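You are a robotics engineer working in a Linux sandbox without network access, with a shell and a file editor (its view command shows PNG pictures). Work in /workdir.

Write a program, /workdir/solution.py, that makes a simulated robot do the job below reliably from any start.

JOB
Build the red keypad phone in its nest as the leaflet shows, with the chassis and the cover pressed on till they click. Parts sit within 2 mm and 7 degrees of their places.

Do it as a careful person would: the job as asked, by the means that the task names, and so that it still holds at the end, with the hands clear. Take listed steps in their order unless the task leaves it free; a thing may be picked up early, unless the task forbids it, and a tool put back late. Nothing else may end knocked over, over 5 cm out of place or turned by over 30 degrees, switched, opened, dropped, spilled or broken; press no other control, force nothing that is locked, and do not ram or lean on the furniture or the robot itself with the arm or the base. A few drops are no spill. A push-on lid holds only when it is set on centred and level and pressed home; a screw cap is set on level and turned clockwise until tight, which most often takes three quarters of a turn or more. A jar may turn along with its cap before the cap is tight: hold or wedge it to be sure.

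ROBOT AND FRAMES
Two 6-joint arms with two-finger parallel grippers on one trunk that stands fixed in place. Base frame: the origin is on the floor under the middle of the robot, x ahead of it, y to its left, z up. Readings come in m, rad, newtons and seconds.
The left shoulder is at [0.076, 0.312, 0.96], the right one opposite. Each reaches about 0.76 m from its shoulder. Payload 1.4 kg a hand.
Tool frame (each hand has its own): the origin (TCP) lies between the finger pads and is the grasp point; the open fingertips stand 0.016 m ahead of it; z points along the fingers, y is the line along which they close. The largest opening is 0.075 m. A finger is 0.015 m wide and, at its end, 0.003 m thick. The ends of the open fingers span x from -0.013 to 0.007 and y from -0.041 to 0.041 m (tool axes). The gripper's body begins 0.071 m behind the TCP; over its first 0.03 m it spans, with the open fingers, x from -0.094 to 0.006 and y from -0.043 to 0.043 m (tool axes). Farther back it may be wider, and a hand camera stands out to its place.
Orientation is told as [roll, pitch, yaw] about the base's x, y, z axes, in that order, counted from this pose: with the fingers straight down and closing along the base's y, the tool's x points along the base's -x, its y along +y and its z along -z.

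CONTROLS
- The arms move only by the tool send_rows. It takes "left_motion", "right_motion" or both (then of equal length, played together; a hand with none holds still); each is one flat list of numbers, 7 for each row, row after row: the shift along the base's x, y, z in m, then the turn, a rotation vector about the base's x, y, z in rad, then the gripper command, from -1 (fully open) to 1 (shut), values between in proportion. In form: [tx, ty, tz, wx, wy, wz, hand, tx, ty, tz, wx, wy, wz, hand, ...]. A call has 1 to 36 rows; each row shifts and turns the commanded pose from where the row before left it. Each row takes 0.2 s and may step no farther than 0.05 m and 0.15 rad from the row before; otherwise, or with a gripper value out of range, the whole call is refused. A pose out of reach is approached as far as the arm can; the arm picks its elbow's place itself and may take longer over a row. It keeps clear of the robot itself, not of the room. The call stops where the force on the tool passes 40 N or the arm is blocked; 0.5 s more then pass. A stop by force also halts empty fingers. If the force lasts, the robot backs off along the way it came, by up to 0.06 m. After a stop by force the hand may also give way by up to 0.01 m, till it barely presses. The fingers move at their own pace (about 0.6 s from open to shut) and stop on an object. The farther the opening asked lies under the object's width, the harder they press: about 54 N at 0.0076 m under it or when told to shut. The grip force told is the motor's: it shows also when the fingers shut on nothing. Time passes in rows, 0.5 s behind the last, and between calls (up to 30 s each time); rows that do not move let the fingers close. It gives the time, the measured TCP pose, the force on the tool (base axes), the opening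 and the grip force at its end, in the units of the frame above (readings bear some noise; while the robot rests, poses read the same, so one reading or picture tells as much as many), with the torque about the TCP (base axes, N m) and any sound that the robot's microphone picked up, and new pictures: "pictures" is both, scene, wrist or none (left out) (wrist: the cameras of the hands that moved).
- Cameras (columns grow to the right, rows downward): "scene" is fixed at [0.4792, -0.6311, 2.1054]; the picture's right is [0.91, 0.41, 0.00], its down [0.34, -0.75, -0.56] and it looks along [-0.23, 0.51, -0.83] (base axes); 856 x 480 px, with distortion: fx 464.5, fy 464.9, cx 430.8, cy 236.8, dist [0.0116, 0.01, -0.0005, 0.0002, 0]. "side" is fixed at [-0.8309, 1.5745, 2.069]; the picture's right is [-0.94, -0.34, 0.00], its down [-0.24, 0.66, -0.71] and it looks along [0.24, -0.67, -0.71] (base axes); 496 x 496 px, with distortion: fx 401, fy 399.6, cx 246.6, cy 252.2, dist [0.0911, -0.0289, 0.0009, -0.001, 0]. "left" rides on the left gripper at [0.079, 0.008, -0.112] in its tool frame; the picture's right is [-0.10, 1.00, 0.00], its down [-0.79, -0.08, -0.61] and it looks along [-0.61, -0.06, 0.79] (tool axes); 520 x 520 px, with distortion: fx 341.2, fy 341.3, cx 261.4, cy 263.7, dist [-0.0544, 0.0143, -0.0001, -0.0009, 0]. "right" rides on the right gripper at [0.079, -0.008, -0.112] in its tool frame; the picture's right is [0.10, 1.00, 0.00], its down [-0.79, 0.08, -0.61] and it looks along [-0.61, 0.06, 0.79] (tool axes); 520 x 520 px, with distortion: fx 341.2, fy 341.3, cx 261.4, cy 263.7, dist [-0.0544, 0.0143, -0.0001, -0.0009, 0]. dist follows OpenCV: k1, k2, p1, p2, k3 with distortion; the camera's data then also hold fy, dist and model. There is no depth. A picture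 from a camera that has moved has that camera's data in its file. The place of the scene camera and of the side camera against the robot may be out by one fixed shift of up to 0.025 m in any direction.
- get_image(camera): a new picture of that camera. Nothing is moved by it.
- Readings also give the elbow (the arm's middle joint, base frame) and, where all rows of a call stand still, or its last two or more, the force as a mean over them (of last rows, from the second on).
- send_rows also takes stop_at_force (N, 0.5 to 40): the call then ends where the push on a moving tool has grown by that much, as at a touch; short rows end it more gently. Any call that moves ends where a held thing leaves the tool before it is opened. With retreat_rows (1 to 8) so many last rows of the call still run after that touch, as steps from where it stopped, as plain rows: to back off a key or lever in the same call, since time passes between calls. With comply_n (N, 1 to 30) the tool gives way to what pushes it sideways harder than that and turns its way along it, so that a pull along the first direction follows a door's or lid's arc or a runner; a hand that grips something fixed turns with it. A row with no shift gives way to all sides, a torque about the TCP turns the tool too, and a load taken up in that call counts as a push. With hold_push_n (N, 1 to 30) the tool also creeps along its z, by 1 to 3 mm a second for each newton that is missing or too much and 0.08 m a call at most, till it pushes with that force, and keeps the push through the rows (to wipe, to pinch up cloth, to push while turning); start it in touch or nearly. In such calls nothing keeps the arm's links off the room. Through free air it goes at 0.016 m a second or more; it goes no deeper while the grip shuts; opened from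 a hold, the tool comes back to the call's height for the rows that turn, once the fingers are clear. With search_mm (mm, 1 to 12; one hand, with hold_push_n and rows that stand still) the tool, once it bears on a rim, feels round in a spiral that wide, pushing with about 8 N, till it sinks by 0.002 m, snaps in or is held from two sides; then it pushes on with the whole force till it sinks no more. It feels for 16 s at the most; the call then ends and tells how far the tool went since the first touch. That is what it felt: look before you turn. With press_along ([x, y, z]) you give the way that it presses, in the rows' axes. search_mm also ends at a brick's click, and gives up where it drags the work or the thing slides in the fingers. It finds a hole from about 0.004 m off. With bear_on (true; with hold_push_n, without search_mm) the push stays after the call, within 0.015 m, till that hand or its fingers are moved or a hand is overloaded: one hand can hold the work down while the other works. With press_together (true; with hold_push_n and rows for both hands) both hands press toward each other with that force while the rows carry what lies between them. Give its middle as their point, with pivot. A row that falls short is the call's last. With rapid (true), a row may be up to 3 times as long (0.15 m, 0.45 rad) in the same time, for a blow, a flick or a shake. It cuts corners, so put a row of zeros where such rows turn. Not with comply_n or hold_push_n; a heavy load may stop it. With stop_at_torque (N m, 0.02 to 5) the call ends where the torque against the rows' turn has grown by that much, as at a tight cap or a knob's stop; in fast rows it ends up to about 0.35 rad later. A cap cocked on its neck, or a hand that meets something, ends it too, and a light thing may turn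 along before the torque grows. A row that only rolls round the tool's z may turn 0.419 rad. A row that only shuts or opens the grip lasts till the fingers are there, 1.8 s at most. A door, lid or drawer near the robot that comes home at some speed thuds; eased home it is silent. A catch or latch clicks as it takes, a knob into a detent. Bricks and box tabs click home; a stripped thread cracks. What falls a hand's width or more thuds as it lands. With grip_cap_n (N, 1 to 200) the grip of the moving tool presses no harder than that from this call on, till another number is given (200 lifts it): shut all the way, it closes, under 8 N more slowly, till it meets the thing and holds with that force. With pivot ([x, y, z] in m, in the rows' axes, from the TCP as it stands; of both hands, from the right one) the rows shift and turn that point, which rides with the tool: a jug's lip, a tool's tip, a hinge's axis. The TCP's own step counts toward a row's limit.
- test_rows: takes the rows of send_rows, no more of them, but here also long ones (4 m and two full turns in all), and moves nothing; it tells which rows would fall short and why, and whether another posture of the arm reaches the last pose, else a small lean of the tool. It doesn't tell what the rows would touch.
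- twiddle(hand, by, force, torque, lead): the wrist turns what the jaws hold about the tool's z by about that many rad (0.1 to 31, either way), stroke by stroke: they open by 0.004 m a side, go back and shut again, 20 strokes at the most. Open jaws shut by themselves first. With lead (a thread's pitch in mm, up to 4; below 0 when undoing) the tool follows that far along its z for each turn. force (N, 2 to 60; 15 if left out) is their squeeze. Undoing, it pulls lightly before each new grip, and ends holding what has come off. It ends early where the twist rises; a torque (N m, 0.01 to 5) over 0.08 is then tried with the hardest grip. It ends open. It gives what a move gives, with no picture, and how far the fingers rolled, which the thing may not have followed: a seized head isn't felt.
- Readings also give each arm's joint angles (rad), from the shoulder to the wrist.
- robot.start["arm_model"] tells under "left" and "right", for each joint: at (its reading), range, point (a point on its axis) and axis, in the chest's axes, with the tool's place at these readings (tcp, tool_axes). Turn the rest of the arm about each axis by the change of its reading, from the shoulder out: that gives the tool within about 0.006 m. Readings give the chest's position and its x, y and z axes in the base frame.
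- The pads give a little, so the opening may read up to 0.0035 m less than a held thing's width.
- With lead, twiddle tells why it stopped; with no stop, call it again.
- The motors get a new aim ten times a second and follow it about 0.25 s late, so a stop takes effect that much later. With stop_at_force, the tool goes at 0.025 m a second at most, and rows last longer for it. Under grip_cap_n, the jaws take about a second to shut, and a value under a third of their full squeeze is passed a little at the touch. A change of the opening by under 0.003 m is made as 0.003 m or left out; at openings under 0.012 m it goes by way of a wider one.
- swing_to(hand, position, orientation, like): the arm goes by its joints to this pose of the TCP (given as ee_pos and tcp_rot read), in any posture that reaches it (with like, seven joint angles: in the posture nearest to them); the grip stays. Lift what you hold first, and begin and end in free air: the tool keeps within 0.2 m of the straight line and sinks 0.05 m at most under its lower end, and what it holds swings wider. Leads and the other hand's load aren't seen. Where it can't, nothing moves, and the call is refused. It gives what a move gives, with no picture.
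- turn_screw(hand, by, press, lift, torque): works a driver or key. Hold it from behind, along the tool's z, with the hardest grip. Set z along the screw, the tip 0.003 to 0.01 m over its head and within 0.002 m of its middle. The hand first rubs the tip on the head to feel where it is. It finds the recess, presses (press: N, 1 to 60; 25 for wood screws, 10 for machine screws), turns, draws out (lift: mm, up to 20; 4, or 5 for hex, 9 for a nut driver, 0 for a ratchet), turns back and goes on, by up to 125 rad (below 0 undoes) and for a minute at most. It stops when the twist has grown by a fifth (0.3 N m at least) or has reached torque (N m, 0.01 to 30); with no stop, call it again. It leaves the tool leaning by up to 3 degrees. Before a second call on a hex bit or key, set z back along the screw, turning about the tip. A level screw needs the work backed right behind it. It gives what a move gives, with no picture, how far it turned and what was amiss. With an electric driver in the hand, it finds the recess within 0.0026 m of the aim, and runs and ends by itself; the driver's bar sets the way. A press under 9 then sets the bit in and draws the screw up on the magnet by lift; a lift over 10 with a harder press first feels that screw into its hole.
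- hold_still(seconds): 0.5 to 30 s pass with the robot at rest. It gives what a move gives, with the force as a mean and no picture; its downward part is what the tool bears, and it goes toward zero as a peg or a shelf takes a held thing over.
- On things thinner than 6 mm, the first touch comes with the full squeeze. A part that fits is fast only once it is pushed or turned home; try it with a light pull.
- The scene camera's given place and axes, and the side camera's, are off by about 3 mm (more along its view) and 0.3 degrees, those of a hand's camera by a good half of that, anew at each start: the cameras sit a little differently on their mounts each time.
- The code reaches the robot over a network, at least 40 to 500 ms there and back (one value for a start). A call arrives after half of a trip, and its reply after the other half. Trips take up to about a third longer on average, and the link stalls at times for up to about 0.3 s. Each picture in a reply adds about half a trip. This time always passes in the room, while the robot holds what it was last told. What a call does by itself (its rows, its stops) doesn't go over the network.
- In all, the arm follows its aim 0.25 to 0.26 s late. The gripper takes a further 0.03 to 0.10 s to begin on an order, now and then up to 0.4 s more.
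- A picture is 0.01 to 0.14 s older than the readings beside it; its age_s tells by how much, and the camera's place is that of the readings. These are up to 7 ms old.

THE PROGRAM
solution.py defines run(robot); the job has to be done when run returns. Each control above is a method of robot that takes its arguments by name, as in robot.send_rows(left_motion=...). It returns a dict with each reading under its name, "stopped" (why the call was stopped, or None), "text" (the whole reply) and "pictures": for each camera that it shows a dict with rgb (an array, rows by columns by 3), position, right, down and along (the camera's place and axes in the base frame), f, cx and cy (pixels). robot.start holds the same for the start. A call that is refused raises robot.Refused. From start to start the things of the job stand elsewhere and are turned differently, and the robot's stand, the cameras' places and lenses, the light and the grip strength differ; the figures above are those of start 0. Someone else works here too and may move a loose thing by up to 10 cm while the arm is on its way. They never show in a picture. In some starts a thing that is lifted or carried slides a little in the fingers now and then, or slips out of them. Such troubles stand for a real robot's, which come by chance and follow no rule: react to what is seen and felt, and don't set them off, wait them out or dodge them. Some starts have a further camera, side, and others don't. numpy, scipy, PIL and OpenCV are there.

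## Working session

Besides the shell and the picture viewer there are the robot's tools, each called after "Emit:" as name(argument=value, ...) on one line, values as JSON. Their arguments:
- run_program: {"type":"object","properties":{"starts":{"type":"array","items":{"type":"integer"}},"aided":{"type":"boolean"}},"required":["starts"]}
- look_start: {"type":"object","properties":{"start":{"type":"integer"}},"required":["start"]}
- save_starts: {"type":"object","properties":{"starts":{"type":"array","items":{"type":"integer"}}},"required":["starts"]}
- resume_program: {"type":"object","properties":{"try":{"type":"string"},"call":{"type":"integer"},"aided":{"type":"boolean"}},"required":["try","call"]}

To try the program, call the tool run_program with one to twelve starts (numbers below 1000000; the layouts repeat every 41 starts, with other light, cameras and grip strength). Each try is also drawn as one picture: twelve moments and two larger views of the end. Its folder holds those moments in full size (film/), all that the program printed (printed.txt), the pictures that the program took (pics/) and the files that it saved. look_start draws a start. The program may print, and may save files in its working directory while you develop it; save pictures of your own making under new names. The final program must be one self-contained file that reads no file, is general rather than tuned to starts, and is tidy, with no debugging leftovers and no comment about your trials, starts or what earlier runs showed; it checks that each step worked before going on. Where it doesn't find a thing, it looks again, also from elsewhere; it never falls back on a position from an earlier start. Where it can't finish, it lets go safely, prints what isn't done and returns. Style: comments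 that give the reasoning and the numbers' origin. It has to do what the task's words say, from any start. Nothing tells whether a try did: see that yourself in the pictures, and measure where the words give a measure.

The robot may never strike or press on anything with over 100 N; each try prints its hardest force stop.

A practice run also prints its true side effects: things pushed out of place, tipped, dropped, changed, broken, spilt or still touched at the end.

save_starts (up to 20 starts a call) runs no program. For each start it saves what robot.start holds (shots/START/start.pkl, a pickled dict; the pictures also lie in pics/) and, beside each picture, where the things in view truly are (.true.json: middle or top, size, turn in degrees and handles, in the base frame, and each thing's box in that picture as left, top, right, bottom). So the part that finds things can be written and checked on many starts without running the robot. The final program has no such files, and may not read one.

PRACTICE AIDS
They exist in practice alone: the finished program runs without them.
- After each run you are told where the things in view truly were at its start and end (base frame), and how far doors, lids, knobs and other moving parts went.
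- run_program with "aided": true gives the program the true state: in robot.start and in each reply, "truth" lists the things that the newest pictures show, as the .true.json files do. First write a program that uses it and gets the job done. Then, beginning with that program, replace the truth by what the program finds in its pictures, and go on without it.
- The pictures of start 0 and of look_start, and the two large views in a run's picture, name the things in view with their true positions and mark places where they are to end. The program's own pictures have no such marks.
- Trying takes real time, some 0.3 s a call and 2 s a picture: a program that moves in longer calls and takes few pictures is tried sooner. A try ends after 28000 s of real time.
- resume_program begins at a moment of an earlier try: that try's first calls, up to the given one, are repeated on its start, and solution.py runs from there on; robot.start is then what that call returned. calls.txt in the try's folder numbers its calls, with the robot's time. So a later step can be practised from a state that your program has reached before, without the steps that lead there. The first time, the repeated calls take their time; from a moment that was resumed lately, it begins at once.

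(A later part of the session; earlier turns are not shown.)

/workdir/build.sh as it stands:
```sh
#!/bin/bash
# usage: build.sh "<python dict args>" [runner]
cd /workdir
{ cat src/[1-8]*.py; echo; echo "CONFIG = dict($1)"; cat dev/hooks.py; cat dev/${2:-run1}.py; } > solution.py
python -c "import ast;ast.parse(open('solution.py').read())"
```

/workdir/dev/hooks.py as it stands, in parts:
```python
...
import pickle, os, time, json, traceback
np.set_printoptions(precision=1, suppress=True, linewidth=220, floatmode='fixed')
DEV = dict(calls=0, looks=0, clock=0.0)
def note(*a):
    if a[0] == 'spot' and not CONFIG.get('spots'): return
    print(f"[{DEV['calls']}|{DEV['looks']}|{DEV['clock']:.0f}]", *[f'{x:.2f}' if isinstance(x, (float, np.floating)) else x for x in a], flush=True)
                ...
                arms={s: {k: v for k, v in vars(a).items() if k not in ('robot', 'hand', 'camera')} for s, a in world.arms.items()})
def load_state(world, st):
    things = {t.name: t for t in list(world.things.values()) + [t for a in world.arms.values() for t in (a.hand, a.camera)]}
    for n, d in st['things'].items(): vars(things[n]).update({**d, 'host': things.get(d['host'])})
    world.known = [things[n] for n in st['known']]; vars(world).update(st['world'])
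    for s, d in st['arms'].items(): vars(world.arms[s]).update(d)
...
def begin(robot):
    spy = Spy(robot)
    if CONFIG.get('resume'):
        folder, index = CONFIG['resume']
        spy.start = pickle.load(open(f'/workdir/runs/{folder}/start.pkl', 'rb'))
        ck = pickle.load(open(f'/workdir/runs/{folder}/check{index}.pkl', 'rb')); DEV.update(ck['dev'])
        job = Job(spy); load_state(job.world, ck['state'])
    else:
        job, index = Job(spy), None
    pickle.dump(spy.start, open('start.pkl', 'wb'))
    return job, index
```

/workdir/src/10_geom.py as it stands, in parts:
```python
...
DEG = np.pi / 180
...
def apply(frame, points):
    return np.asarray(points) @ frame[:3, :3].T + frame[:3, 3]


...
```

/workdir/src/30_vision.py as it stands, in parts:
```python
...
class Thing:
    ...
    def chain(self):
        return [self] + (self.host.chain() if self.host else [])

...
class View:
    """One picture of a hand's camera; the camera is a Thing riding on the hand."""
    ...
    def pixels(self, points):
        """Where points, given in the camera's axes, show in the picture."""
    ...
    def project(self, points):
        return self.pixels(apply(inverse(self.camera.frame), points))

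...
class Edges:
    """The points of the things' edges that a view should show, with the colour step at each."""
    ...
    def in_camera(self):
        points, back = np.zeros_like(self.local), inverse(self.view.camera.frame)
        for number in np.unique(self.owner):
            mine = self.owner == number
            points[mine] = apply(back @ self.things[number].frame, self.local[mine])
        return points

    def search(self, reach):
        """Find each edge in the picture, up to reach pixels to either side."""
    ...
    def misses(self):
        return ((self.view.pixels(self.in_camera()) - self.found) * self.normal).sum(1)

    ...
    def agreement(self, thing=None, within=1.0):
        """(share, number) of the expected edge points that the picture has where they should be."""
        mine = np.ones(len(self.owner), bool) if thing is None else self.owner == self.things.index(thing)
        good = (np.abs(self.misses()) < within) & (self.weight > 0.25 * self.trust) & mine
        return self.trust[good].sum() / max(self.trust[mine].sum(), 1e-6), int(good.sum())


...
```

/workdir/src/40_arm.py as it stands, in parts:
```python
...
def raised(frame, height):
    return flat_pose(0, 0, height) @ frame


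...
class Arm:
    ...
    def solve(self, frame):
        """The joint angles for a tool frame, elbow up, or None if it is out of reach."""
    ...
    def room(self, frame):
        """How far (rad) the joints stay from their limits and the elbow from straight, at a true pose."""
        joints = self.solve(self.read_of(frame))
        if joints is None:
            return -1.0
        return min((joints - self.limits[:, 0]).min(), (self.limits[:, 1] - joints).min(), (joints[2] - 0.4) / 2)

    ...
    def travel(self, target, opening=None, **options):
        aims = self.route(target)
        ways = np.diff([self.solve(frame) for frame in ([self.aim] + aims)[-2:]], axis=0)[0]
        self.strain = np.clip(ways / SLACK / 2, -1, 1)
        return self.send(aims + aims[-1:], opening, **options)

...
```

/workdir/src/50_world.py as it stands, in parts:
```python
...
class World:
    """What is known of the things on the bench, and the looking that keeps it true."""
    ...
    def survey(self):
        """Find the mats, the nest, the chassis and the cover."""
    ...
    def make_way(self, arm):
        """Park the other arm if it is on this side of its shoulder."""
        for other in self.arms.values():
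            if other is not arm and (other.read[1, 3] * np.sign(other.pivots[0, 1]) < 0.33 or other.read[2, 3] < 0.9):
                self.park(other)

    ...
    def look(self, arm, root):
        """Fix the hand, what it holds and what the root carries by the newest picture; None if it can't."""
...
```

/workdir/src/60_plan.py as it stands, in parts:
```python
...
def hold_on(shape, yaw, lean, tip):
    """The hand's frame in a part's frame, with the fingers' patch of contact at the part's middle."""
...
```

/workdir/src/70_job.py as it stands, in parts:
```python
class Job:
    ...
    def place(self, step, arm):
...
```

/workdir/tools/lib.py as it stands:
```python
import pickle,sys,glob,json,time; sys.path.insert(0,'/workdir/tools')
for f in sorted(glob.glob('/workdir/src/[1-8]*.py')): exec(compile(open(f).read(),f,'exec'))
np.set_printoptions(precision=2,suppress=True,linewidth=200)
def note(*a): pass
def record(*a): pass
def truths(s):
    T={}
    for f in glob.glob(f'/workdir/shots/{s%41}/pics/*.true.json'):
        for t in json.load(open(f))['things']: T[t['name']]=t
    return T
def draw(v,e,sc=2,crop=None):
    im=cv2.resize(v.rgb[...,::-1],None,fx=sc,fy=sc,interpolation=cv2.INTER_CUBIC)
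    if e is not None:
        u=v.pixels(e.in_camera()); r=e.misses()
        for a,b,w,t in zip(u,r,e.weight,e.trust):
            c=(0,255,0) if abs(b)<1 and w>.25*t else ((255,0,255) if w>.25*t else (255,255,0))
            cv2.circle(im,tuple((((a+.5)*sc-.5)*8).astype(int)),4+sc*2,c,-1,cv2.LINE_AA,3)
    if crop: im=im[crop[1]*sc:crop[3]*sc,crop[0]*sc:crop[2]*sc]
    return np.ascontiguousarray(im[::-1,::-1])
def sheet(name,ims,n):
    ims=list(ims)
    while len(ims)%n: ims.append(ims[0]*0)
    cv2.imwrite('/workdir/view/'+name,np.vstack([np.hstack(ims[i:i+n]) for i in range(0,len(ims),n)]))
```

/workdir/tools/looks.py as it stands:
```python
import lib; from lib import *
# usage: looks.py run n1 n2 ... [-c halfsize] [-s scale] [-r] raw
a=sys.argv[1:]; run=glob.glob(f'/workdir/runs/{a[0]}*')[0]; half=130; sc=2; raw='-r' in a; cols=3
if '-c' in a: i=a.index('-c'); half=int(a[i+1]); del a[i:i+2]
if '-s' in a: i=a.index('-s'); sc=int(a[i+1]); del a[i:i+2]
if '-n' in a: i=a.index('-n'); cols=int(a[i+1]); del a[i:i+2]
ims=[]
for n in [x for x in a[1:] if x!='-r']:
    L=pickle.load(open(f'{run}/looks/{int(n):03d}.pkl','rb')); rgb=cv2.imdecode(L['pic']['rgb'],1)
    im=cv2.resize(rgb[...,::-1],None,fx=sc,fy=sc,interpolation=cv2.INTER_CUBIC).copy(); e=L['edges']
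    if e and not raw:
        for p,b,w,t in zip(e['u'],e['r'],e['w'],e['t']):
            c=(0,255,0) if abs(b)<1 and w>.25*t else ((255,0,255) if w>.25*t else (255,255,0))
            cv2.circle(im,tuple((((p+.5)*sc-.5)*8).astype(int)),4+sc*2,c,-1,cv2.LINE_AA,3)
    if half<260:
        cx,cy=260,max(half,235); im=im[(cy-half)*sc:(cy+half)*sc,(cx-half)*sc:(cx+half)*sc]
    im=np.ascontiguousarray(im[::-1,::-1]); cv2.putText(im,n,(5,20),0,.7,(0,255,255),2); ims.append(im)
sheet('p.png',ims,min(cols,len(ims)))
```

View /workdir/view/p.png

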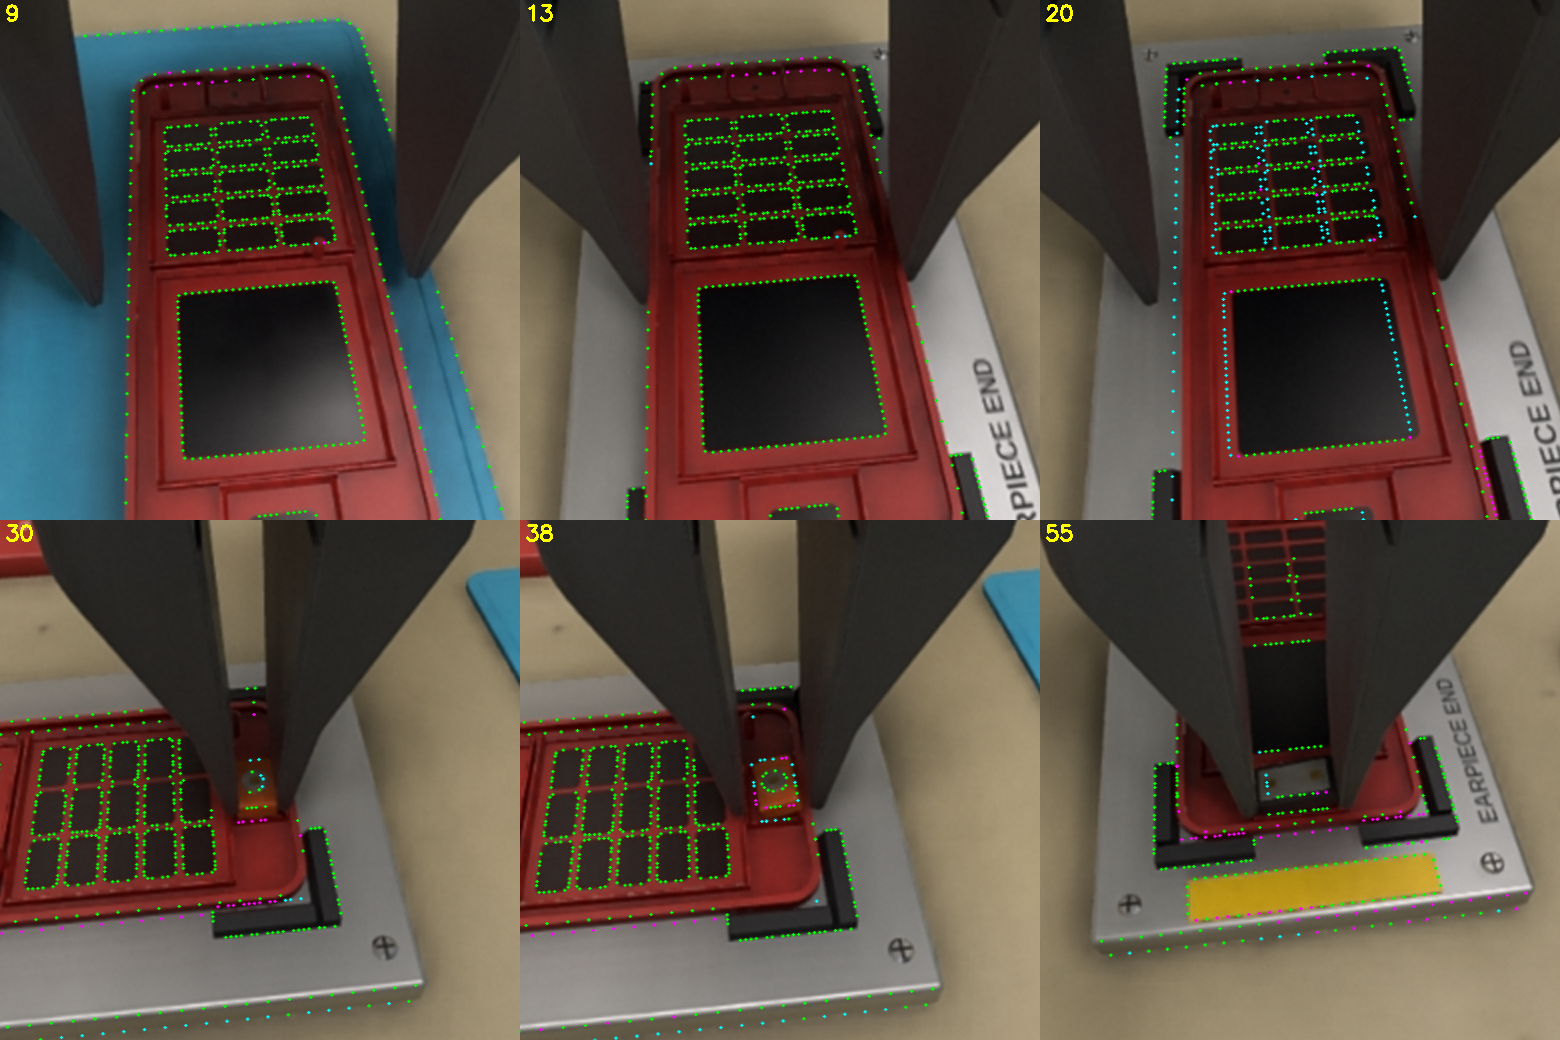

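```bash
cd /workdir && cat >> tools/lib.py <<'EOF'
def replies(run):
    out=[]
    with open(glob.glob(f'/workdir/runs/{run}*')[0]+'/replies.pkl','rb') as f:
        while True:
            try: out.append(pickle.load(f))
            except EOFError: return out
class Fake:
    def __init__(s,st): s.start=st
def fresh(run): return World(Fake(pickle.load(open(glob.glob(f'/workdir/runs/{run}*')[0]+'/start.pkl','rb'))))
_h={}; exec(open('/workdir/dev/hooks.py').read().replace('np.set_printoptions','#'),{**globals()},_h); load_state=_h['load_state']
def look_at(run,n,W=None):
    W=W or fresh(run); L=pickle.load(open(glob.glob(f'/workdir/runs/{run}*')[0]+f'/looks/{n:03d}.pkl','rb')); load_state(W,L['state'])
    arm=W.arms[L['side']]; pic=dict(L['pic']); pic['rgb']=cv2.imdecode(pic['rgb'],1)
    v=View(pic,arm.camera,L['opening']); v.cast=arm.cast; v.read=L['read']
    return W,arm,v,L
EOF
cat > tools/e1.py <<'EOF'
import lib; from lib import *
np.set_printoptions(precision=1,suppress=True,linewidth=220,floatmode='fixed')
W=fresh('012'); prev=None
for n in range(7,59):
    W,arm,v,L=look_at('012',n,W)
    qc,qr,qt=arm.solve(arm.aim),arm.solve(arm.read),None
    cur=(qc,qr,arm.read[:3,3],arm.hand.place[:3,3])
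    if prev: print(n,'dcmd',np.clip((qc-prev[0])*1e3,-99,99),'dread',np.clip((qr-prev[1])*1e3,-99,99),'cmd-read',(qc-qr)*1e3,'dtrue-dread',(cur[3]-prev[3]-cur[2]+prev[2])*1e3)
    prev=cur
EOF
python tools/e1.py; python tools/looks.py 012 26 27 48 49 57 58 -c 65 -s 4
```

```text
8 dcmd [ 19.1  82.4  46.1 -99.0  15.4  11.0] dread [ 19.7  73.6  50.1 -99.0  12.6   6.4] cmd-read [ 3.6  2.2  4.7 -6.8  3.7  4.6] dtrue-dread [ 0.1 -0.2 -0.0]
9 dcmd [-13.6  33.4   3.6 -38.6  -1.5  -1.4] dread [ -7.6  29.8   3.2 -34.7  -1.5   1.3] cmd-read [ -2.5   5.8   5.1 -10.7   3.6   1.9] dtrue-dread [-0.1 -0.4  0.1]
10 dcmd [-0.5  4.6 -1.4 -3.3 -0.6 -0.7] dread [-0.4  5.4  0.4 -4.1  1.5 -0.3] cmd-read [ -2.6   5.0   3.3 -10.0   1.6   1.4] dtrue-dread [-0.1 -0.1 -0.2]
11 dcmd [0.0 0.0 0.0 0.0 0.0 0.0] dread [-1.3  0.9 -0.7 -0.2  0.1 -1.3] cmd-read [-1.2  4.0  4.0 -9.8  1.6  2.8] dtrue-dread [ 0.0  0.3 -0.0]
12 dcmd [ 99.0  99.0 -99.0  99.0   5.3  99.0] dread [ 99.0  99.0 -99.0  99.0   1.6  99.0] cmd-read [ 1.6  5.6 -4.3 -2.4  5.3  3.9] dtrue-dread [-2.3 -2.7 -3.3]
13 dcmd [-10.8  21.9  31.0 -63.3  -3.5  -5.3] dread [ -8.2  22.1  25.6 -63.3   0.4  -3.4] cmd-read [-1.1  5.4  1.1 -2.4  1.4  2.0] dtrue-dread [-1.3 -1.1  0.7]
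14 dcmd [-2.3 -0.3  5.4 -2.6 -3.8  0.1] dread [-2.1  0.3  5.1 -3.4 -2.3  2.9] cmd-read [-1.3  4.8  1.4 -1.7 -0.1 -0.8] dtrue-dread [ 0.2 -0.1 -0.1]
15 dcmd [ -0.6  11.6   9.0 -18.7  -1.8  -1.4] dread [  0.6   8.6   4.0 -12.5   0.1  -1.4] cmd-read [-2.6  7.8  6.4 -7.8 -2.0 -0.8] dtrue-dread [-0.2  0.7 -0.1]
16 dcmd [-1.3 -0.3  4.3 -7.5 -3.8 -0.1] dread [-0.7  1.3 -2.1  2.1 -1.4 -0.7] cmd-read [ -3.2   6.2  12.7 -17.5  -4.4  -0.2] dtrue-dread [ 0.0 -0.1  0.1]
17 dcmd [ -1.0  -0.7   7.5 -10.3  -2.5   0.4] dread [ -1.2  -7.0  12.1 -11.5  -3.4  -1.4] cmd-read [ -3.0  12.5   8.1 -16.4  -3.5   1.6] dtrue-dread [-0.0  0.1 -0.0]
18 dcmd [  0.3   9.0 -13.1   6.6   1.8   2.7] dread [ -1.2   6.0 -10.1   9.0  -0.9   2.8] cmd-read [ -1.5  15.4   5.1 -18.8  -0.9   1.5] dtrue-dread [-0.2 -0.1  0.1]
19 dcmd [ 3.0  2.1  7.2 -9.8  4.8 -2.4] dread [ 1.3 -1.3  2.4 -1.8 -0.7 -0.8] cmd-read [  0.3  18.9  10.0 -26.8   4.5  -0.2] dtrue-dread [ 0.5  0.4 -0.0]
20 dcmd [0.0 0.0 0.0 0.0 0.0 0.0] dread [-1.2  0.1 -2.3 -6.2  5.7  0.8] cmd-read [  1.5  18.8  12.3 -20.5  -1.2  -1.0] dtrue-dread [ 0.3 -0.0  0.1]
21 dcmd [  0.1 -45.9 -25.4  61.0   0.2   0.1] dread [  2.0 -19.7  -3.6  29.0   1.4  -0.9] cmd-read [-0.4 -7.4 -9.6 11.5 -2.4  0.0] dtrue-dread [ 0.6  0.3 -0.6]
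22 dcmd [-99.0 -10.9 -51.7  -3.2  28.9  99.0] dread [-99.0 -19.9 -75.9  19.3  23.4  99.0] cmd-read [ -1.5   1.6  14.6 -11.1   3.2   7.3] dtrue-dread [0.4 4.2 2.4]
23 dcmd [ -6.3  43.3  31.8 -73.1 -11.6   9.0] dread [ -4.5  47.9  27.3 -70.9  -4.5  11.5] cmd-read [ -3.3  -3.0  19.2 -13.2  -3.9   4.7] dtrue-dread [ 0.1  0.2 -0.5]
24 dcmd [  6.1   2.8  13.6 -21.9  -4.5 -10.3] dread [  3.0   0.4  21.5 -24.7  -3.6  -2.0] cmd-read [ -0.2  -0.6  11.2 -10.4  -4.8  -3.5] dtrue-dread [0.2 1.2 0.3]
25 dcmd [  2.9   3.3 -15.4   6.2   0.1  -2.0] dread [ 1.0  1.3  1.5 -9.9  0.3 -3.0] cmd-read [ 1.7  1.3 -5.7  5.8 -5.0 -2.5] dtrue-dread [0.2 0.0 0.0]
26 dcmd [ 0.8 -0.7 -6.5 12.6 -0.1  0.0] dread [ 2.0  0.5 -6.8 12.8 -3.4 -0.9] cmd-read [ 0.5  0.2 -5.3  5.5 -1.7 -1.6] dtrue-dread [-0.4  0.1 -0.2]
27 dcmd [0.0 0.0 0.0 0.0 0.0 0.0] dread [-0.7  0.8 -8.4  7.2 -2.1 -2.7] cmd-read [ 1.2 -0.6  3.0 -1.6  0.3  1.2] dtrue-dread [ 0.3 -0.2 -0.1]
28 dcmd [ 99.0  42.8 -99.0  99.0  42.1  99.0] dread [ 99.0  32.4 -99.0  99.0  32.8  99.0] cmd-read [ 1.5  9.8 -6.1  2.0  9.6  5.7] dtrue-dread [-3.2 -4.4 -2.0]
29 dcmd [ -1.7  60.5 -20.5 -33.1   8.1   8.8] dread [ -0.6  64.6 -33.8 -25.7  10.9   9.6] cmd-read [ 0.4  5.6  7.2 -5.4  6.7  4.9] dtrue-dread [-0.5 -0.5  0.1]
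30 dcmd [ -2.3 -20.6  31.8 -10.2 -11.5 -10.0] dread [ -1.5  -5.8  31.1 -14.0  -4.1  -0.2] cmd-read [-0.4 -9.2  7.9 -1.6 -0.7 -4.9] dtrue-dread [-0.1  0.0 -0.4]
31 dcmd [ -0.1  -4.6 -11.0   7.7  -1.6  -1.8] dread [-0.7 -2.1 -6.3  9.5 -1.5 -8.7] cmd-read [  0.2 -11.8   3.3  -3.5  -0.8   2.0] dtrue-dread [-0.1 -0.1  0.0]
32 dcmd [ -0.1  -1.2   6.5 -12.4  -1.0   8.9] dread [  0.8  -7.3  10.8 -15.9  -0.1   8.4] cmd-read [-0.7 -5.7 -0.9  0.1 -1.7  2.5] dtrue-dread [0.3 0.2 0.1]
33 dcmd [-0.3 25.0 -8.7 -3.1 -2.5 -8.4] dread [ 0.4  8.8 -6.5 -3.0 -0.8 -1.7] cmd-read [-1.3 10.6 -3.1 -0.0 -3.4 -4.2] dtrue-dread [-0.0  0.1 -0.2]
34 dcmd [-0.1  2.9 11.2 -0.9 -0.1 -1.3] dread [-2.6 -1.4  4.3 -2.8 -2.8 -0.7] cmd-read [ 1.3 14.9  3.8  1.9 -0.6 -4.9] dtrue-dread [-0.2 -0.7  0.1]
35 dcmd [ 3.4  6.5 -6.2  9.4  7.9 -1.0] dread [ 2.0  4.4 -7.8  6.2 -0.0 -2.9] cmd-read [ 2.7 17.0  5.5  5.1  7.3 -2.9] dtrue-dread [0.5 0.7 0.2]
36 dcmd [ 2.4  0.6 10.8 -9.2  4.0  0.3] dread [ 3.0 -3.3  8.3 -5.8  2.1 -1.0] cmd-read [ 2.1 20.9  8.0  1.6  9.2 -1.6] dtrue-dread [1.1 0.3 0.5]
37 dcmd [0.6 5.1 1.5 0.5 1.5 0.7] dread [ 0.5 -1.6  3.7 -3.5  1.4  0.4] cmd-read [ 2.2 27.7  5.8  5.6  9.3 -1.3] dtrue-dread [-0.0  0.1  0.1]
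38 dcmd [0.0 0.0 0.0 0.0 0.0 0.0] dread [-0.3  1.9 -0.3  4.1  0.1  1.9] cmd-read [ 2.5 25.8  6.0  1.5  9.2 -3.2] dtrue-dread [ 0.0  0.1 -0.6]
39 dcmd [  0.0 -40.3 -34.6  61.7   0.0   0.1] dread [  0.5 -11.0 -10.7  50.4   5.5  -4.8] cmd-read [  2.0  -3.6 -17.9  12.9   3.7   1.7] dtrue-dread [-0.2  0.2 -0.9]
40 dcmd [-99.0 -99.0  99.0 -99.0 -65.4 -99.0] dread [-99.0 -99.0  99.0 -97.3 -56.5 -99.0] cmd-read [-4.6 -1.0 16.8 -9.6 -5.1 -2.1] dtrue-dread [3.8 4.0 6.2]
41 dcmd [ -4.1  44.0  52.4 -85.7  -0.7   0.8] dread [ -7.9  32.5  73.9 -96.7  -3.0  -4.1] cmd-read [-0.9 10.5 -4.7  1.3 -2.9  2.8] dtrue-dread [ 0.2 -1.0 -0.3]
42 dcmd [  9.1  20.7 -21.7  -7.8   4.1   7.8] dread [  4.8  30.5 -31.2   0.7  -0.1   2.8] cmd-read [ 3.3  0.7  4.8 -7.1  1.4  7.7] dtrue-dread [-0.1  1.7 -0.2]
43 dcmd [  2.3 -24.5  27.7 -12.1   1.7   5.8] dread [  3.5 -10.9  27.4 -18.3   2.8   8.7] cmd-read [  2.1 -13.0   5.0  -1.0   0.3   4.8] dtrue-dread [-0.0 -0.0 -0.5]
44 dcmd [ -5.3  -2.6 -13.5  12.3  -4.1  -9.3] dread [ -1.2 -11.5  -2.4   4.9   0.2  -1.1] cmd-read [-2.0 -4.1 -6.1  6.4 -4.0 -3.3] dtrue-dread [ 0.1 -0.7  0.4]
45 dcmd [-4.2 19.8  0.3 -8.1 -2.9 -6.4] dread [ -3.0  11.3 -10.2   4.4  -4.4  -8.2] cmd-read [-3.2  4.4  4.4 -6.1 -2.5 -1.5] dtrue-dread [ 0.1 -0.9  0.1]
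46 dcmd [ -1.6 -12.9  15.6  -7.1   5.5   7.7] dread [-1.7 -1.3 13.6 -7.3 -0.6  1.2] cmd-read [-3.1 -7.2  6.5 -5.9  3.6  5.0] dtrue-dread [-0.1 -0.2 -0.1]
47 dcmd [  0.0  -1.3 -13.2   8.3   3.1   1.4] dread [ 0.4 -0.0 -2.2  2.7  4.7  5.6] cmd-read [-3.5 -8.5 -4.5 -0.3  2.0  0.8] dtrue-dread [-0.2 -0.0 -0.1]
48 dcmd [-0.3 -0.5 -4.9  0.4 -5.4 -8.2] dread [-1.7 -2.9 -6.4 -0.0 -2.7 -3.7] cmd-read [-2.1 -6.0 -3.0  0.1 -0.7 -3.7] dtrue-dread [ 0.1 -0.1  0.3]
49 dcmd [0.0 0.0 0.0 0.0 0.0 0.0] dread [ 0.6 -0.9  0.8 -2.8  1.3  1.6] cmd-read [-2.6 -5.2 -3.9  2.9 -2.0 -5.3] dtrue-dread [-0.1  0.2 -0.1]
50 dcmd [ 99.0 -89.5  50.8  43.9  -1.6  99.0] dread [ 99.0 -99.0  47.4  46.1  -3.2  99.0] cmd-read [-0.6 10.0 -0.4  0.7 -0.4  7.3] dtrue-dread [-2.1 -3.8 -2.4]
51 dcmd [ -2.1  51.9  31.5 -71.6  -2.5   9.2] dread [ -0.7  52.2  35.1 -71.9  -1.8  15.3] cmd-read [-2.0  9.6 -4.0  1.0 -1.0  1.2] dtrue-dread [ 0.4 -0.1 -0.3]
52 dcmd [  4.1  -0.5 -15.8  13.8   8.3 -17.3] dread [  2.8   1.6 -11.3   5.9   5.0 -10.1] cmd-read [-0.7  7.5 -8.4  8.9  2.3 -6.0] dtrue-dread [ 0.3  0.9 -0.0]
53 dcmd [ 1.8 -2.1  7.8  0.2 -2.4  0.3] dread [ 1.2  4.0 -4.2  5.9  0.6 -1.8] cmd-read [-0.0  1.4  3.6  3.1 -0.8 -3.9] dtrue-dread [ 0.3  0.2 -0.1]
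54 dcmd [  0.8 -13.3   8.4  -9.4  -1.3   5.9] dread [-0.3 -0.4  0.4  1.6 -1.3 -0.3] cmd-read [  1.0 -11.5  11.7  -7.9  -0.9   2.3] dtrue-dread [ 0.0 -0.0 -0.1]
55 dcmd [  2.1  18.1   9.1 -18.6   1.5   2.1] dread [  0.6  -1.2  16.0 -19.8   0.2   0.5] cmd-read [ 2.5  7.7  4.8 -6.7  0.4  3.9] dtrue-dread [-0.1 -0.3  0.2]
56 dcmd [ -2.1   6.1 -11.3  -1.6  -4.3  -4.3] dread [ -1.9   7.6 -12.2   9.9  -3.0   0.1] cmd-read [  2.3   6.2   5.7 -18.1  -0.8  -0.5] dtrue-dread [-0.7 -0.1 -0.4]
57 dcmd [0.0 0.0 0.0 0.0 0.0 0.0] dread [-0.6  1.7 -1.8  0.2  0.0 -0.6] cmd-read [  2.8   4.6   7.5 -18.3  -0.9   0.1] dtrue-dread [-0.0 -0.5 -0.0]
58 dcmd [  0.1 -50.5 -19.1  63.1   0.5   0.2] dread [  1.6 -33.4 -15.6  46.8   0.5  -0.4] cmd-read [  1.3 -12.5   4.0  -1.9  -0.8   0.7] dtrue-dread [ 0.6  0.1 -0.1]
```

View /workdir/view/p.png

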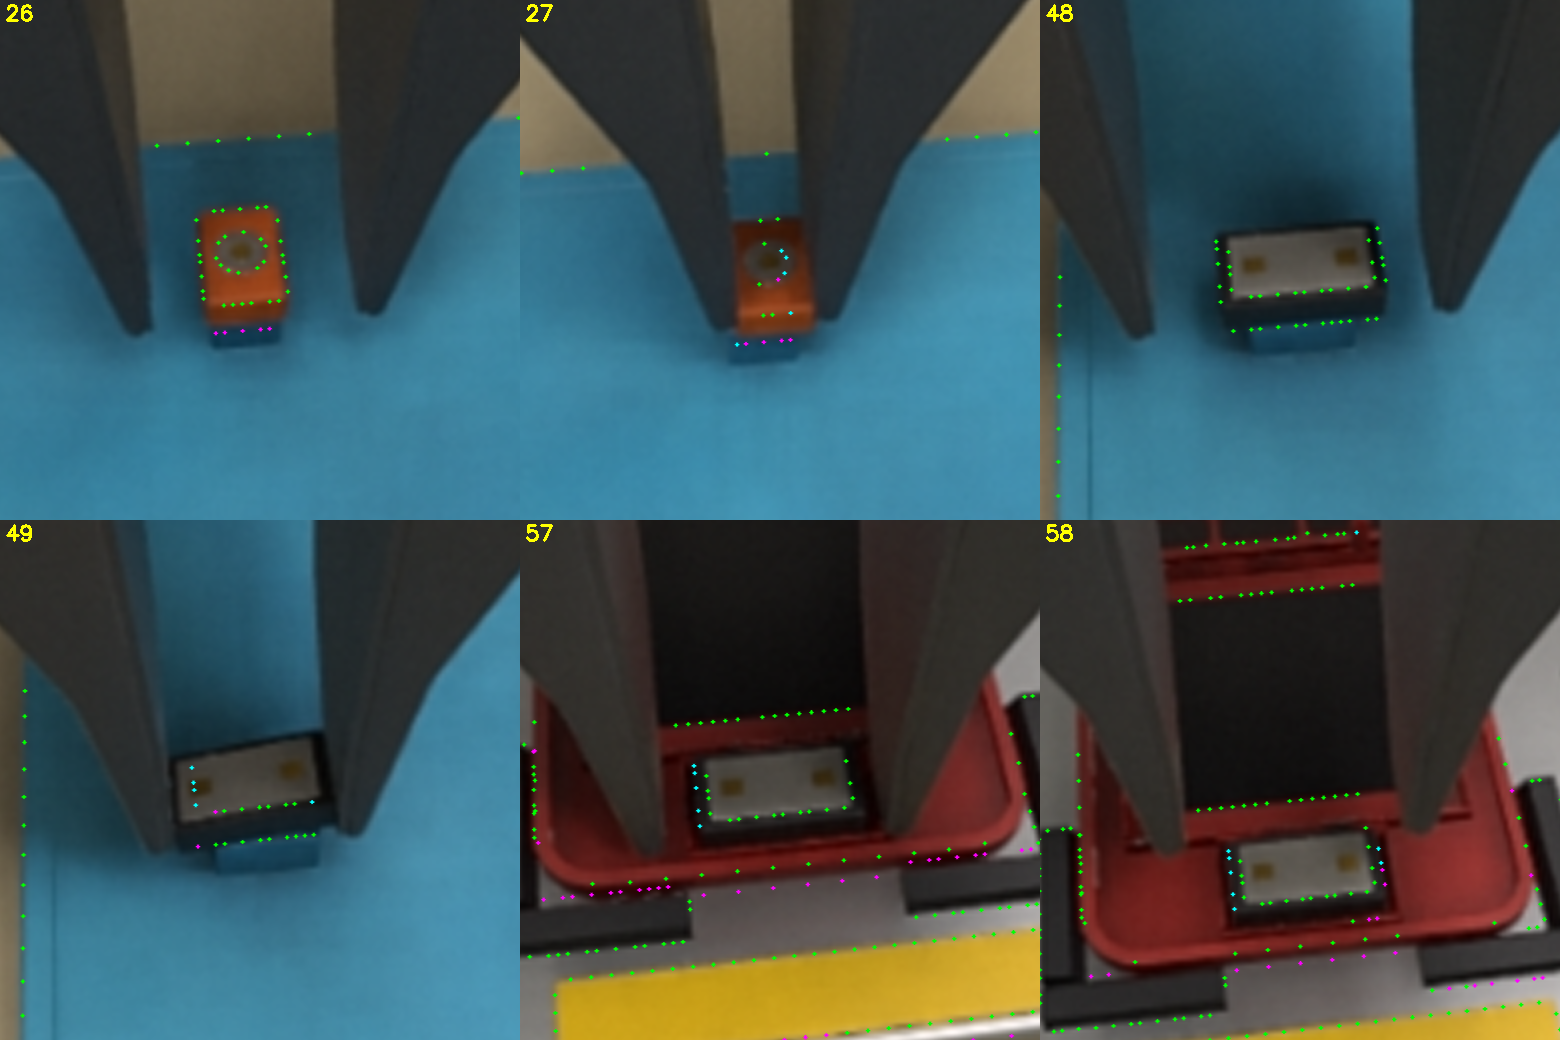

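```bash
cd /workdir && cat > dev/photo.py <<'EOF'
def run(robot):
    job, index = begin(robot); W = job.world
    W.survey()
    for side, names in (('left', ['microphone', 'earpiece', 'keypad', 'display', 'main board', 'face shell']),
                        ('right', ['camera', 'torch lamp', 'vibration motor', 'test card', 'loudspeaker', 'aerial', 'small battery', 'chassis', 'battery cover'])):
        arm = W.arms[side]; W.make_way(arm)
        for name in names:
            part = W[name]; root = part.chain()[-1]
            for q in range(4):
                for lean in ((0, 15, 30) if q % 2 else (10, 25, 0)):
                    t = part.frame @ hold_on(part.shape, q * np.pi / 2, lean * DEG, 0.001); t = raised(t, 0.020)
                    if arm.room(t) > 0.07 and arm.room(raised(t, 0.04)) > 0.07:
                        arm.travel(t, 0.07); e = W.look(arm, root); note('photo', name, q, lean, e and e.agreement()); break
EOF
./build.sh "" photo
```

```text
(no output)
```

Emit:
run_program(starts=[5])

```text
start 5: the program crashed; ended at 245 s after 38 calls; force stops 0; side effects: none; picture: runs/013_start5/film.png
truly, at the start (base frame, m): face shell middle [0.245, 0.265, 0.755], turned -110.0 degrees; earpiece middle [0.475, 0.224, 0.752], turned -110.0 degrees; display middle [0.413, 0.247, 0.752], turned -110.0 degrees; keypad middle [0.384, 0.168, 0.752], turned -110.0 degrees; microphone middle [0.446, 0.145, 0.752], turned -110.0 degrees; main board middle [0.325, 0.235, 0.751], turned -110.0 degrees; camera middle [0.484, -0.142, 0.753], turned -90.0 degrees; torch lamp middle [0.484, -0.186, 0.753], turned -90.0 degrees; loudspeaker middle [0.416, -0.266, 0.753], turned -90.0 degrees; vibration motor middle [0.484, -0.23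, 0.753], turned -90.0 degrees; small battery middle [0.416, -0.152, 0.753], turned -90.0 degrees; aerial middle [0.416, -0.214, 0.753], turned -90.0 degrees; test card middle [0.484, -0.274, 0.75], turned -90.0 degrees; chassis middle [0.254, -0.054, 0.746], turned 22.0 degrees; battery cover middle [0.457, -0.353, 0.744], turned 160.0 degrees; blue parts mat middle [0.346, 0.227, 0.745], turned -110.0 degrees
truly, at the end (base frame, m): face shell middle [0.245, 0.265, 0.755], turned -110.0 degrees; earpiece middle [0.475, 0.224, 0.752], turned -110.0 degrees; display middle [0.413, 0.247, 0.752], turned -110.0 degrees; keypad middle [0.384, 0.168, 0.752], turned -110.0 degrees; main board middle [0.325, 0.235, 0.751], turned -110.0 degrees; camera middle [0.484, -0.142, 0.753], turned -90.0 degrees; torch lamp middle [0.484, -0.186, 0.753], turned -90.0 degrees; loudspeaker middle [0.416, -0.266, 0.753], turned -90.0 degrees; vibration motor middle [0.484, -0.23, 0.753], turned -90.0 degrees; small battery middle [0.416, -0.152, 0.753], turned -90.0 degrees; aerial middle [0.416, -0.214, 0.753], turned -90.0 degrees; test card middle [0.484, -0.274, 0.75], turned -90.0 degrees; chassis middle [0.254, -0.054, 0.746], turned 22.0 degrees; battery cover middle [0.457, -0.353, 0.744], turned 160.0 degrees; blue parts mat middle [0.364, -0.208, 0.745], turned -90.0 degrees; thumb nut middle [0.269, 0.444, 0.747], turned -90.0 degrees
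50252457504992), 311)
[32|27|206] photo camera 2 10 (np.float64(0.8195185481345846), 249)
[33|28|214] photo torch lamp 0 10 (np.float64(0.9096607684071255), 368)
[34|29|219] photo torch lamp 1 0 (np.float64(0.9062353039166168), 380)
[35|30|225] photo torch lamp 2 10 (np.float64(0.8192070072470782), 280)
[36|31|233] photo vibration motor 0 10 (np.float64(0.8465018199105365), 291)
[37|32|239] photo vibration motor 1 0 (np.float64(0.8704554600488498), 345)
[38|33|244] photo vibration motor 2 10 (np.float64(0.8455298330561986), 330)
solution.py:943: RuntimeWarning: Mean of empty slice.
  return pose(axes, [*-face[touching, :2].mean(0), lift])
  ret = um.true_divide(
  r = _umath_linalg.det(a, signature=signature)
Traceback (most recent call last):
  File "solution.py", line 1122, in run
    if arm.room(t) > 0.07 and arm.room(raised(t, 0.04)) > 0.07:
       ~~~~~~~~^^^
  File "solution.py", line 639, in room
    joints = self.solve(self.read_of(frame))
  File "solution.py", line 630, in solve
    miss = np.r_[frame[:3, 3] - now[:3, 3], turn_of(frame[:3, :3] @ now[:3, :3].T)]
                                            ~~~~~~~^^^^^^^^^^^^^^^^^^^^^^^^^^^^^^^
  File "solution.py", line 18, in turn_of
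    return Rotation.from_matrix(matrix).as_rotvec()
           ~~~~~~~~~~~~~~~~~~~~^^^^^^^^
  File "scipy/spatial/transform/_rotation.pyx", line 1159, in scipy.spatial.transform._rotation.Rotation.from_matrix
numpy.linalg.LinAlgError: SVD did not converge
```

```bash
cd /workdir && sed -i 's/lean \* DEG, 0.001); t = raised(t, 0.020)/lean * DEG, -0.001); t = raised(t, 0.022)/; s/for side, names in ((.left., \[.*\]),/for side, names in (/; s/.battery cover.\])):/"battery cover"]),):/' dev/photo.py && ./build.sh "" photo && grep -v joints runs/013_start5/printed.txt | head -30 | cut -c1-100
```

```text
[9|7|65] photo microphone 0 10 (np.float64(0.850887939717955), 284)
[10|8|71] photo microphone 1 0 (np.float64(0.966240263422466), 315)
[11|9|76] photo microphone 2 10 (np.float64(0.926224967647368), 334)
[13|10|86] photo earpiece 0 10 (np.float64(0.9226084957174866), 407)
[14|11|92] photo earpiece 1 0 (np.float64(0.954332036952411), 345)
[15|12|98] photo earpiece 2 10 (np.float64(0.9250049900731919), 282)
[16|13|107] photo keypad 0 10 (np.float64(0.9545776769828247), 461)
[17|14|113] photo keypad 1 0 (np.float64(0.9395582808059113), 456)
[18|15|119] photo keypad 2 10 (np.float64(0.9362796795097451), 542)
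[20|16|129] photo display 0 10 (np.float64(0.9045290963471223), 524)
[21|17|134] photo display 1 0 (np.float64(0.9393846663528475), 458)
[22|18|140] photo display 2 10 (np.float64(0.9604554249474393), 505)
[23|19|149] photo main board 0 10 (np.float64(0.9082287118617781), 748)
[24|20|155] photo main board 1 0 (np.float64(0.963167653342296), 637)
[25|21|160] photo main board 2 10 (np.float64(0.9387785029034154), 989)
[26|22|169] photo face shell 0 10 (np.float64(0.9662876140884145), 604)
[27|23|174] photo face shell 1 0 (np.float64(0.9717173981840721), 595)
[28|24|180] photo face shell 2 10 (np.float64(0.967322085927049), 758)
[30|25|194] photo camera 0 10 (np.float64(0.9347597892204283), 323)
[31|26|200] photo camera 1 0 (np.float64(0.9650252457504992), 311)
[32|27|206] photo camera 2 10 (np.float64(0.8195185481345846), 249)
[33|28|214] photo torch lamp 0 10 (np.float64(0.9096607684071255), 368)
[34|29|219] photo torch lamp 1 0 (np.float64(0.9062353039166168), 380)
[35|30|225] photo torch lamp 2 10 (np.float64(0.8192070072470782), 280)
[36|31|233] photo vibration motor 0 10 (np.float64(0.8465018199105365), 291)
[37|32|239] photo vibration motor 1 0 (np.float64(0.8704554600488498), 345)
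[38|33|244] photo vibration motor 2 10 (np.float64(0.8455298330561986), 330)
solution.py:943: RuntimeWarning: Mean of empty slice.
  return pose(axes, [*-face[touching, :2].mean(0), lift])
```

Emit:
run_program(starts=[3])

```text
start 3: the program ran to its end; ended at 201 s after 34 calls; force stops 0; side effects: none; picture: runs/014_start3/film.png
truly, at the start (base frame, m): face shell middle [0.239, 0.249, 0.755], turned -84.0 degrees; earpiece middle [0.463, 0.316, 0.752], turned -84.0 degrees; display middle [0.398, 0.309, 0.752], turned -84.0 degrees; keypad middle [0.407, 0.225, 0.752], turned -84.0 degrees; main board middle [0.325, 0.258, 0.751], turned -84.0 degrees; camera middle [0.473, -0.168, 0.753], turned -104.0 degrees; torch lamp middle [0.463, -0.211, 0.753], turned -104.0 degrees; loudspeaker middle [0.378, -0.272, 0.753], turned -104.0 degrees; vibration motor middle [0.452, -0.253, 0.753], turned -104.0 degrees; small battery middle [0.405, -0.161, 0.753], turned -104.0 degrees; aerial middle [0.39, -0.222, 0.753], turned -104.0 degrees; test card middle [0.442, -0.296, 0.75], turned -104.0 degrees; chassis middle [0.211, -0.25, 0.749], turned -105.0 degrees; battery cover middle [0.238, 0.021, 0.744], turned 158.0 degrees; blue parts mat middle [0.341, -0.203, 0.745], turned -104.0 degrees; blue parts mat middle [0.347, 0.261, 0.745], turned -84.0 degrees
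truly, at the end (base frame, m): face shell middle [0.239, 0.249, 0.755], turned -84.0 degrees; earpiece middle [0.463, 0.316, 0.752], turned -84.0 degrees; display middle [0.398, 0.309, 0.752], turned -84.0 degrees; keypad middle [0.407, 0.225, 0.752], turned -84.0 degrees; microphone middle [0.472, 0.232, 0.752], turned -84.0 degrees; main board middle [0.325, 0.258, 0.751], turned -84.0 degrees; small battery middle [0.405, -0.161, 0.753], turned -104.0 degrees; chassis middle [0.211, -0.25, 0.749], turned -105.0 degrees; battery cover middle [0.238, 0.021, 0.744], turned 158.0 degrees; thumb nut middle [0.269, 0.494, 0.747], turned -90.0 degrees; stop sleeve middle [0.339, 0.504, 0.752], turned -90.0 degrees; blue parts mat middle [0.341, -0.203, 0.745], turned -104.0 degrees; thumb nut middle [0.269, 0.552, 0.747], turned -90.0 degrees; blue parts mat middle [0.347, 0.261, 0.745], turned -84.0 degrees; stop sleeve middle [0.339, 0.556, 0.752], turned -90.0 degrees; thumb nut middle [0.269, 0.61, 0.747], turned -90.0 degrees
[9|7|58] photo camera 1 0 (np.float64(0.9725662914836558), 307)
[10|8|63] photo camera 2 10 (np.float64(0.8402122645477805), 255)
[11|9|71] photo torch lamp 0 10 (np.float64(0.944166941668114), 363)
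[12|10|76] photo torch lamp 1 0 (np.float64(0.9091407269009693), 405)
[13|11|82] photo torch lamp 2 10 (np.float64(0.8628534720947709), 304)
[14|12|90] photo vibration motor 0 10 (np.float64(0.9251005422151661), 338)
[15|13|95] photo vibration motor 1 0 (np.float64(0.9215598334363618), 389)
[16|14|100] photo vibration motor 2 10 (np.float64(0.8778749264479844), 341)
[17|15|108] photo test card 0 10 (np.float64(0.9313378577255087), 340)
[18|16|114] photo test card 1 0 (np.float64(0.9427043281703947), 344)
[19|17|119] photo test card 2 10 (np.float64(0.9111875502451579), 320)
[20|18|127] photo loudspeaker 0 10 (np.float64(0.9266035091594412), 374)
[21|19|132] photo loudspeaker 1 0 (np.float64(0.8879458891951748), 296)
[22|20|138] photo loudspeaker 2 10 (np.float64(0.9232148464358514), 390)
[23|21|146] photo aerial 0 10 (np.float64(0.9496876985974753), 379)
[24|22|151] photo aerial 1 0 (np.float64(0.9213116358524469), 307)
[25|23|156] photo aerial 2 10 (np.float64(0.8807452405890371), 402)
[26|24|162] photo small battery 1 0 (np.float64(0.9600650381640373), 412)
[27|25|167] photo small battery 2 10 (np.float64(0.8788957228582975), 259)
[28|25|175]    reply: right hand out of reach, approached as far as the arm can: row 31 (row 31: the arm would meet the robot's body; short by 0.007 m and 0.105 rad)
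[28|26|175] photo chassis 0 0 (np.float64(0.7015538026939928), 80)
[29|26|176]    reply: right hand out of reach, approached as far as the arm can: row 2 (row 2: the arm would meet the robot's body; short by 0.002 m and 0.105 rad)
[29|27|176] photo chassis 1 0 (np.float64(0.7070478638678207), 81)
[30|27|177]    reply: right hand out of reach, approached as far as the arm can: row 1 (row 1: the arm would meet the robot's body; short by 0.005 m and 0.122 rad)
[30|28|177] photo chassis 2 10 (np.float64(0.7049108569418262), 79)
[32|28|187]    reply: right hand out of reach, approached as far as the arm can: row 6 (row 6: the arm would meet the robot's body; short by 0.006 m and 0.0 rad)
[32|29|187] photo battery cover 0 10 (np.float64(0.8770666709524476), 114)
[33|30|195]    weak look battery cover (np.float64(0.03608103528409809), 3)
[33|30|195] photo battery cover 2 10 None
[34|31|200] photo battery cover 3 0 (np.float64(0.8485395310243854), 103)
```

```bash
cd /workdir && cat > tools/crops.py <<'EOF'
import lib; from lib import *
def crop(W,v,name,half=None,size=260,over=True,e=None):
    p=W[name]; c=v.project(apply(p.frame,[[0,0,p.shape.high[0,2]/2]]))[0]
    half=half or int(np.hypot(*p.shape.size[:2])*1000*1.15+6); sc=size/(2*half)
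    M=np.array([[-sc,0,size/2+sc*c[0]],[0,-sc,size/2+sc*c[1]]])
    im=cv2.warpAffine(v.rgb[...,::-1],M,(size,size),flags=cv2.INTER_CUBIC)
    im=(255*(im/255.)**0.8).astype(np.uint8)
    if over:
        e=e or Edges(v,W.known,[p]); e.search(2.5); u=v.pixels(e.in_camera())@M[:,:2].T+M[:,2]
        for a,b,w,t in zip(u,e.misses(),e.weight,e.trust):
            cv2.circle(im,tuple((a*8).astype(int)),10,(0,255,0) if abs(b)<.5 and w>.25*t else ((255,0,255) if w>.25*t else (255,255,0)),-1,cv2.LINE_AA,3)
    return im
SETS={'microphone':[('013',7),('013',8),('013',9)],'earpiece':[('013',10),('013',11),('013',12)],'keypad':[('013',13),('013',14),('013',15)],'display':[('013',16),('013',17),('013',18)],
'main board':[('013',19),('013',20),('013',21)],'face shell':[('013',22),('013',23),('013',24)],
'camera':[('013',25),('013',26),('013',27)],'torch lamp':[('014',9),('014',10),('014',11)],'vibration motor':[('014',12),('014',13),('014',14)],'test card':[('014',15),('014',16),('014',17)],
'loudspeaker':[('014',18),('014',19),('014',20)],'aerial':[('014',21),('014',22),('014',23)],'small battery':[('014',24),('014',25),('014',22)]}
if __name__=='__main__':
    ims=[]
    for name in SETS:
        if name.split()[-1][:3] not in sys.argv[1:]: continue
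        for run,n in SETS[name]:
            W,arm,v,L=look_at(run,n); ims.append(crop(W,v,name,over='-r' not in sys.argv))
    sheet('p.png',ims,6)
EOF
python tools/crops.py mic ear key dis cam lam mot car lou aer bat -r
```

```text
(no output)
```

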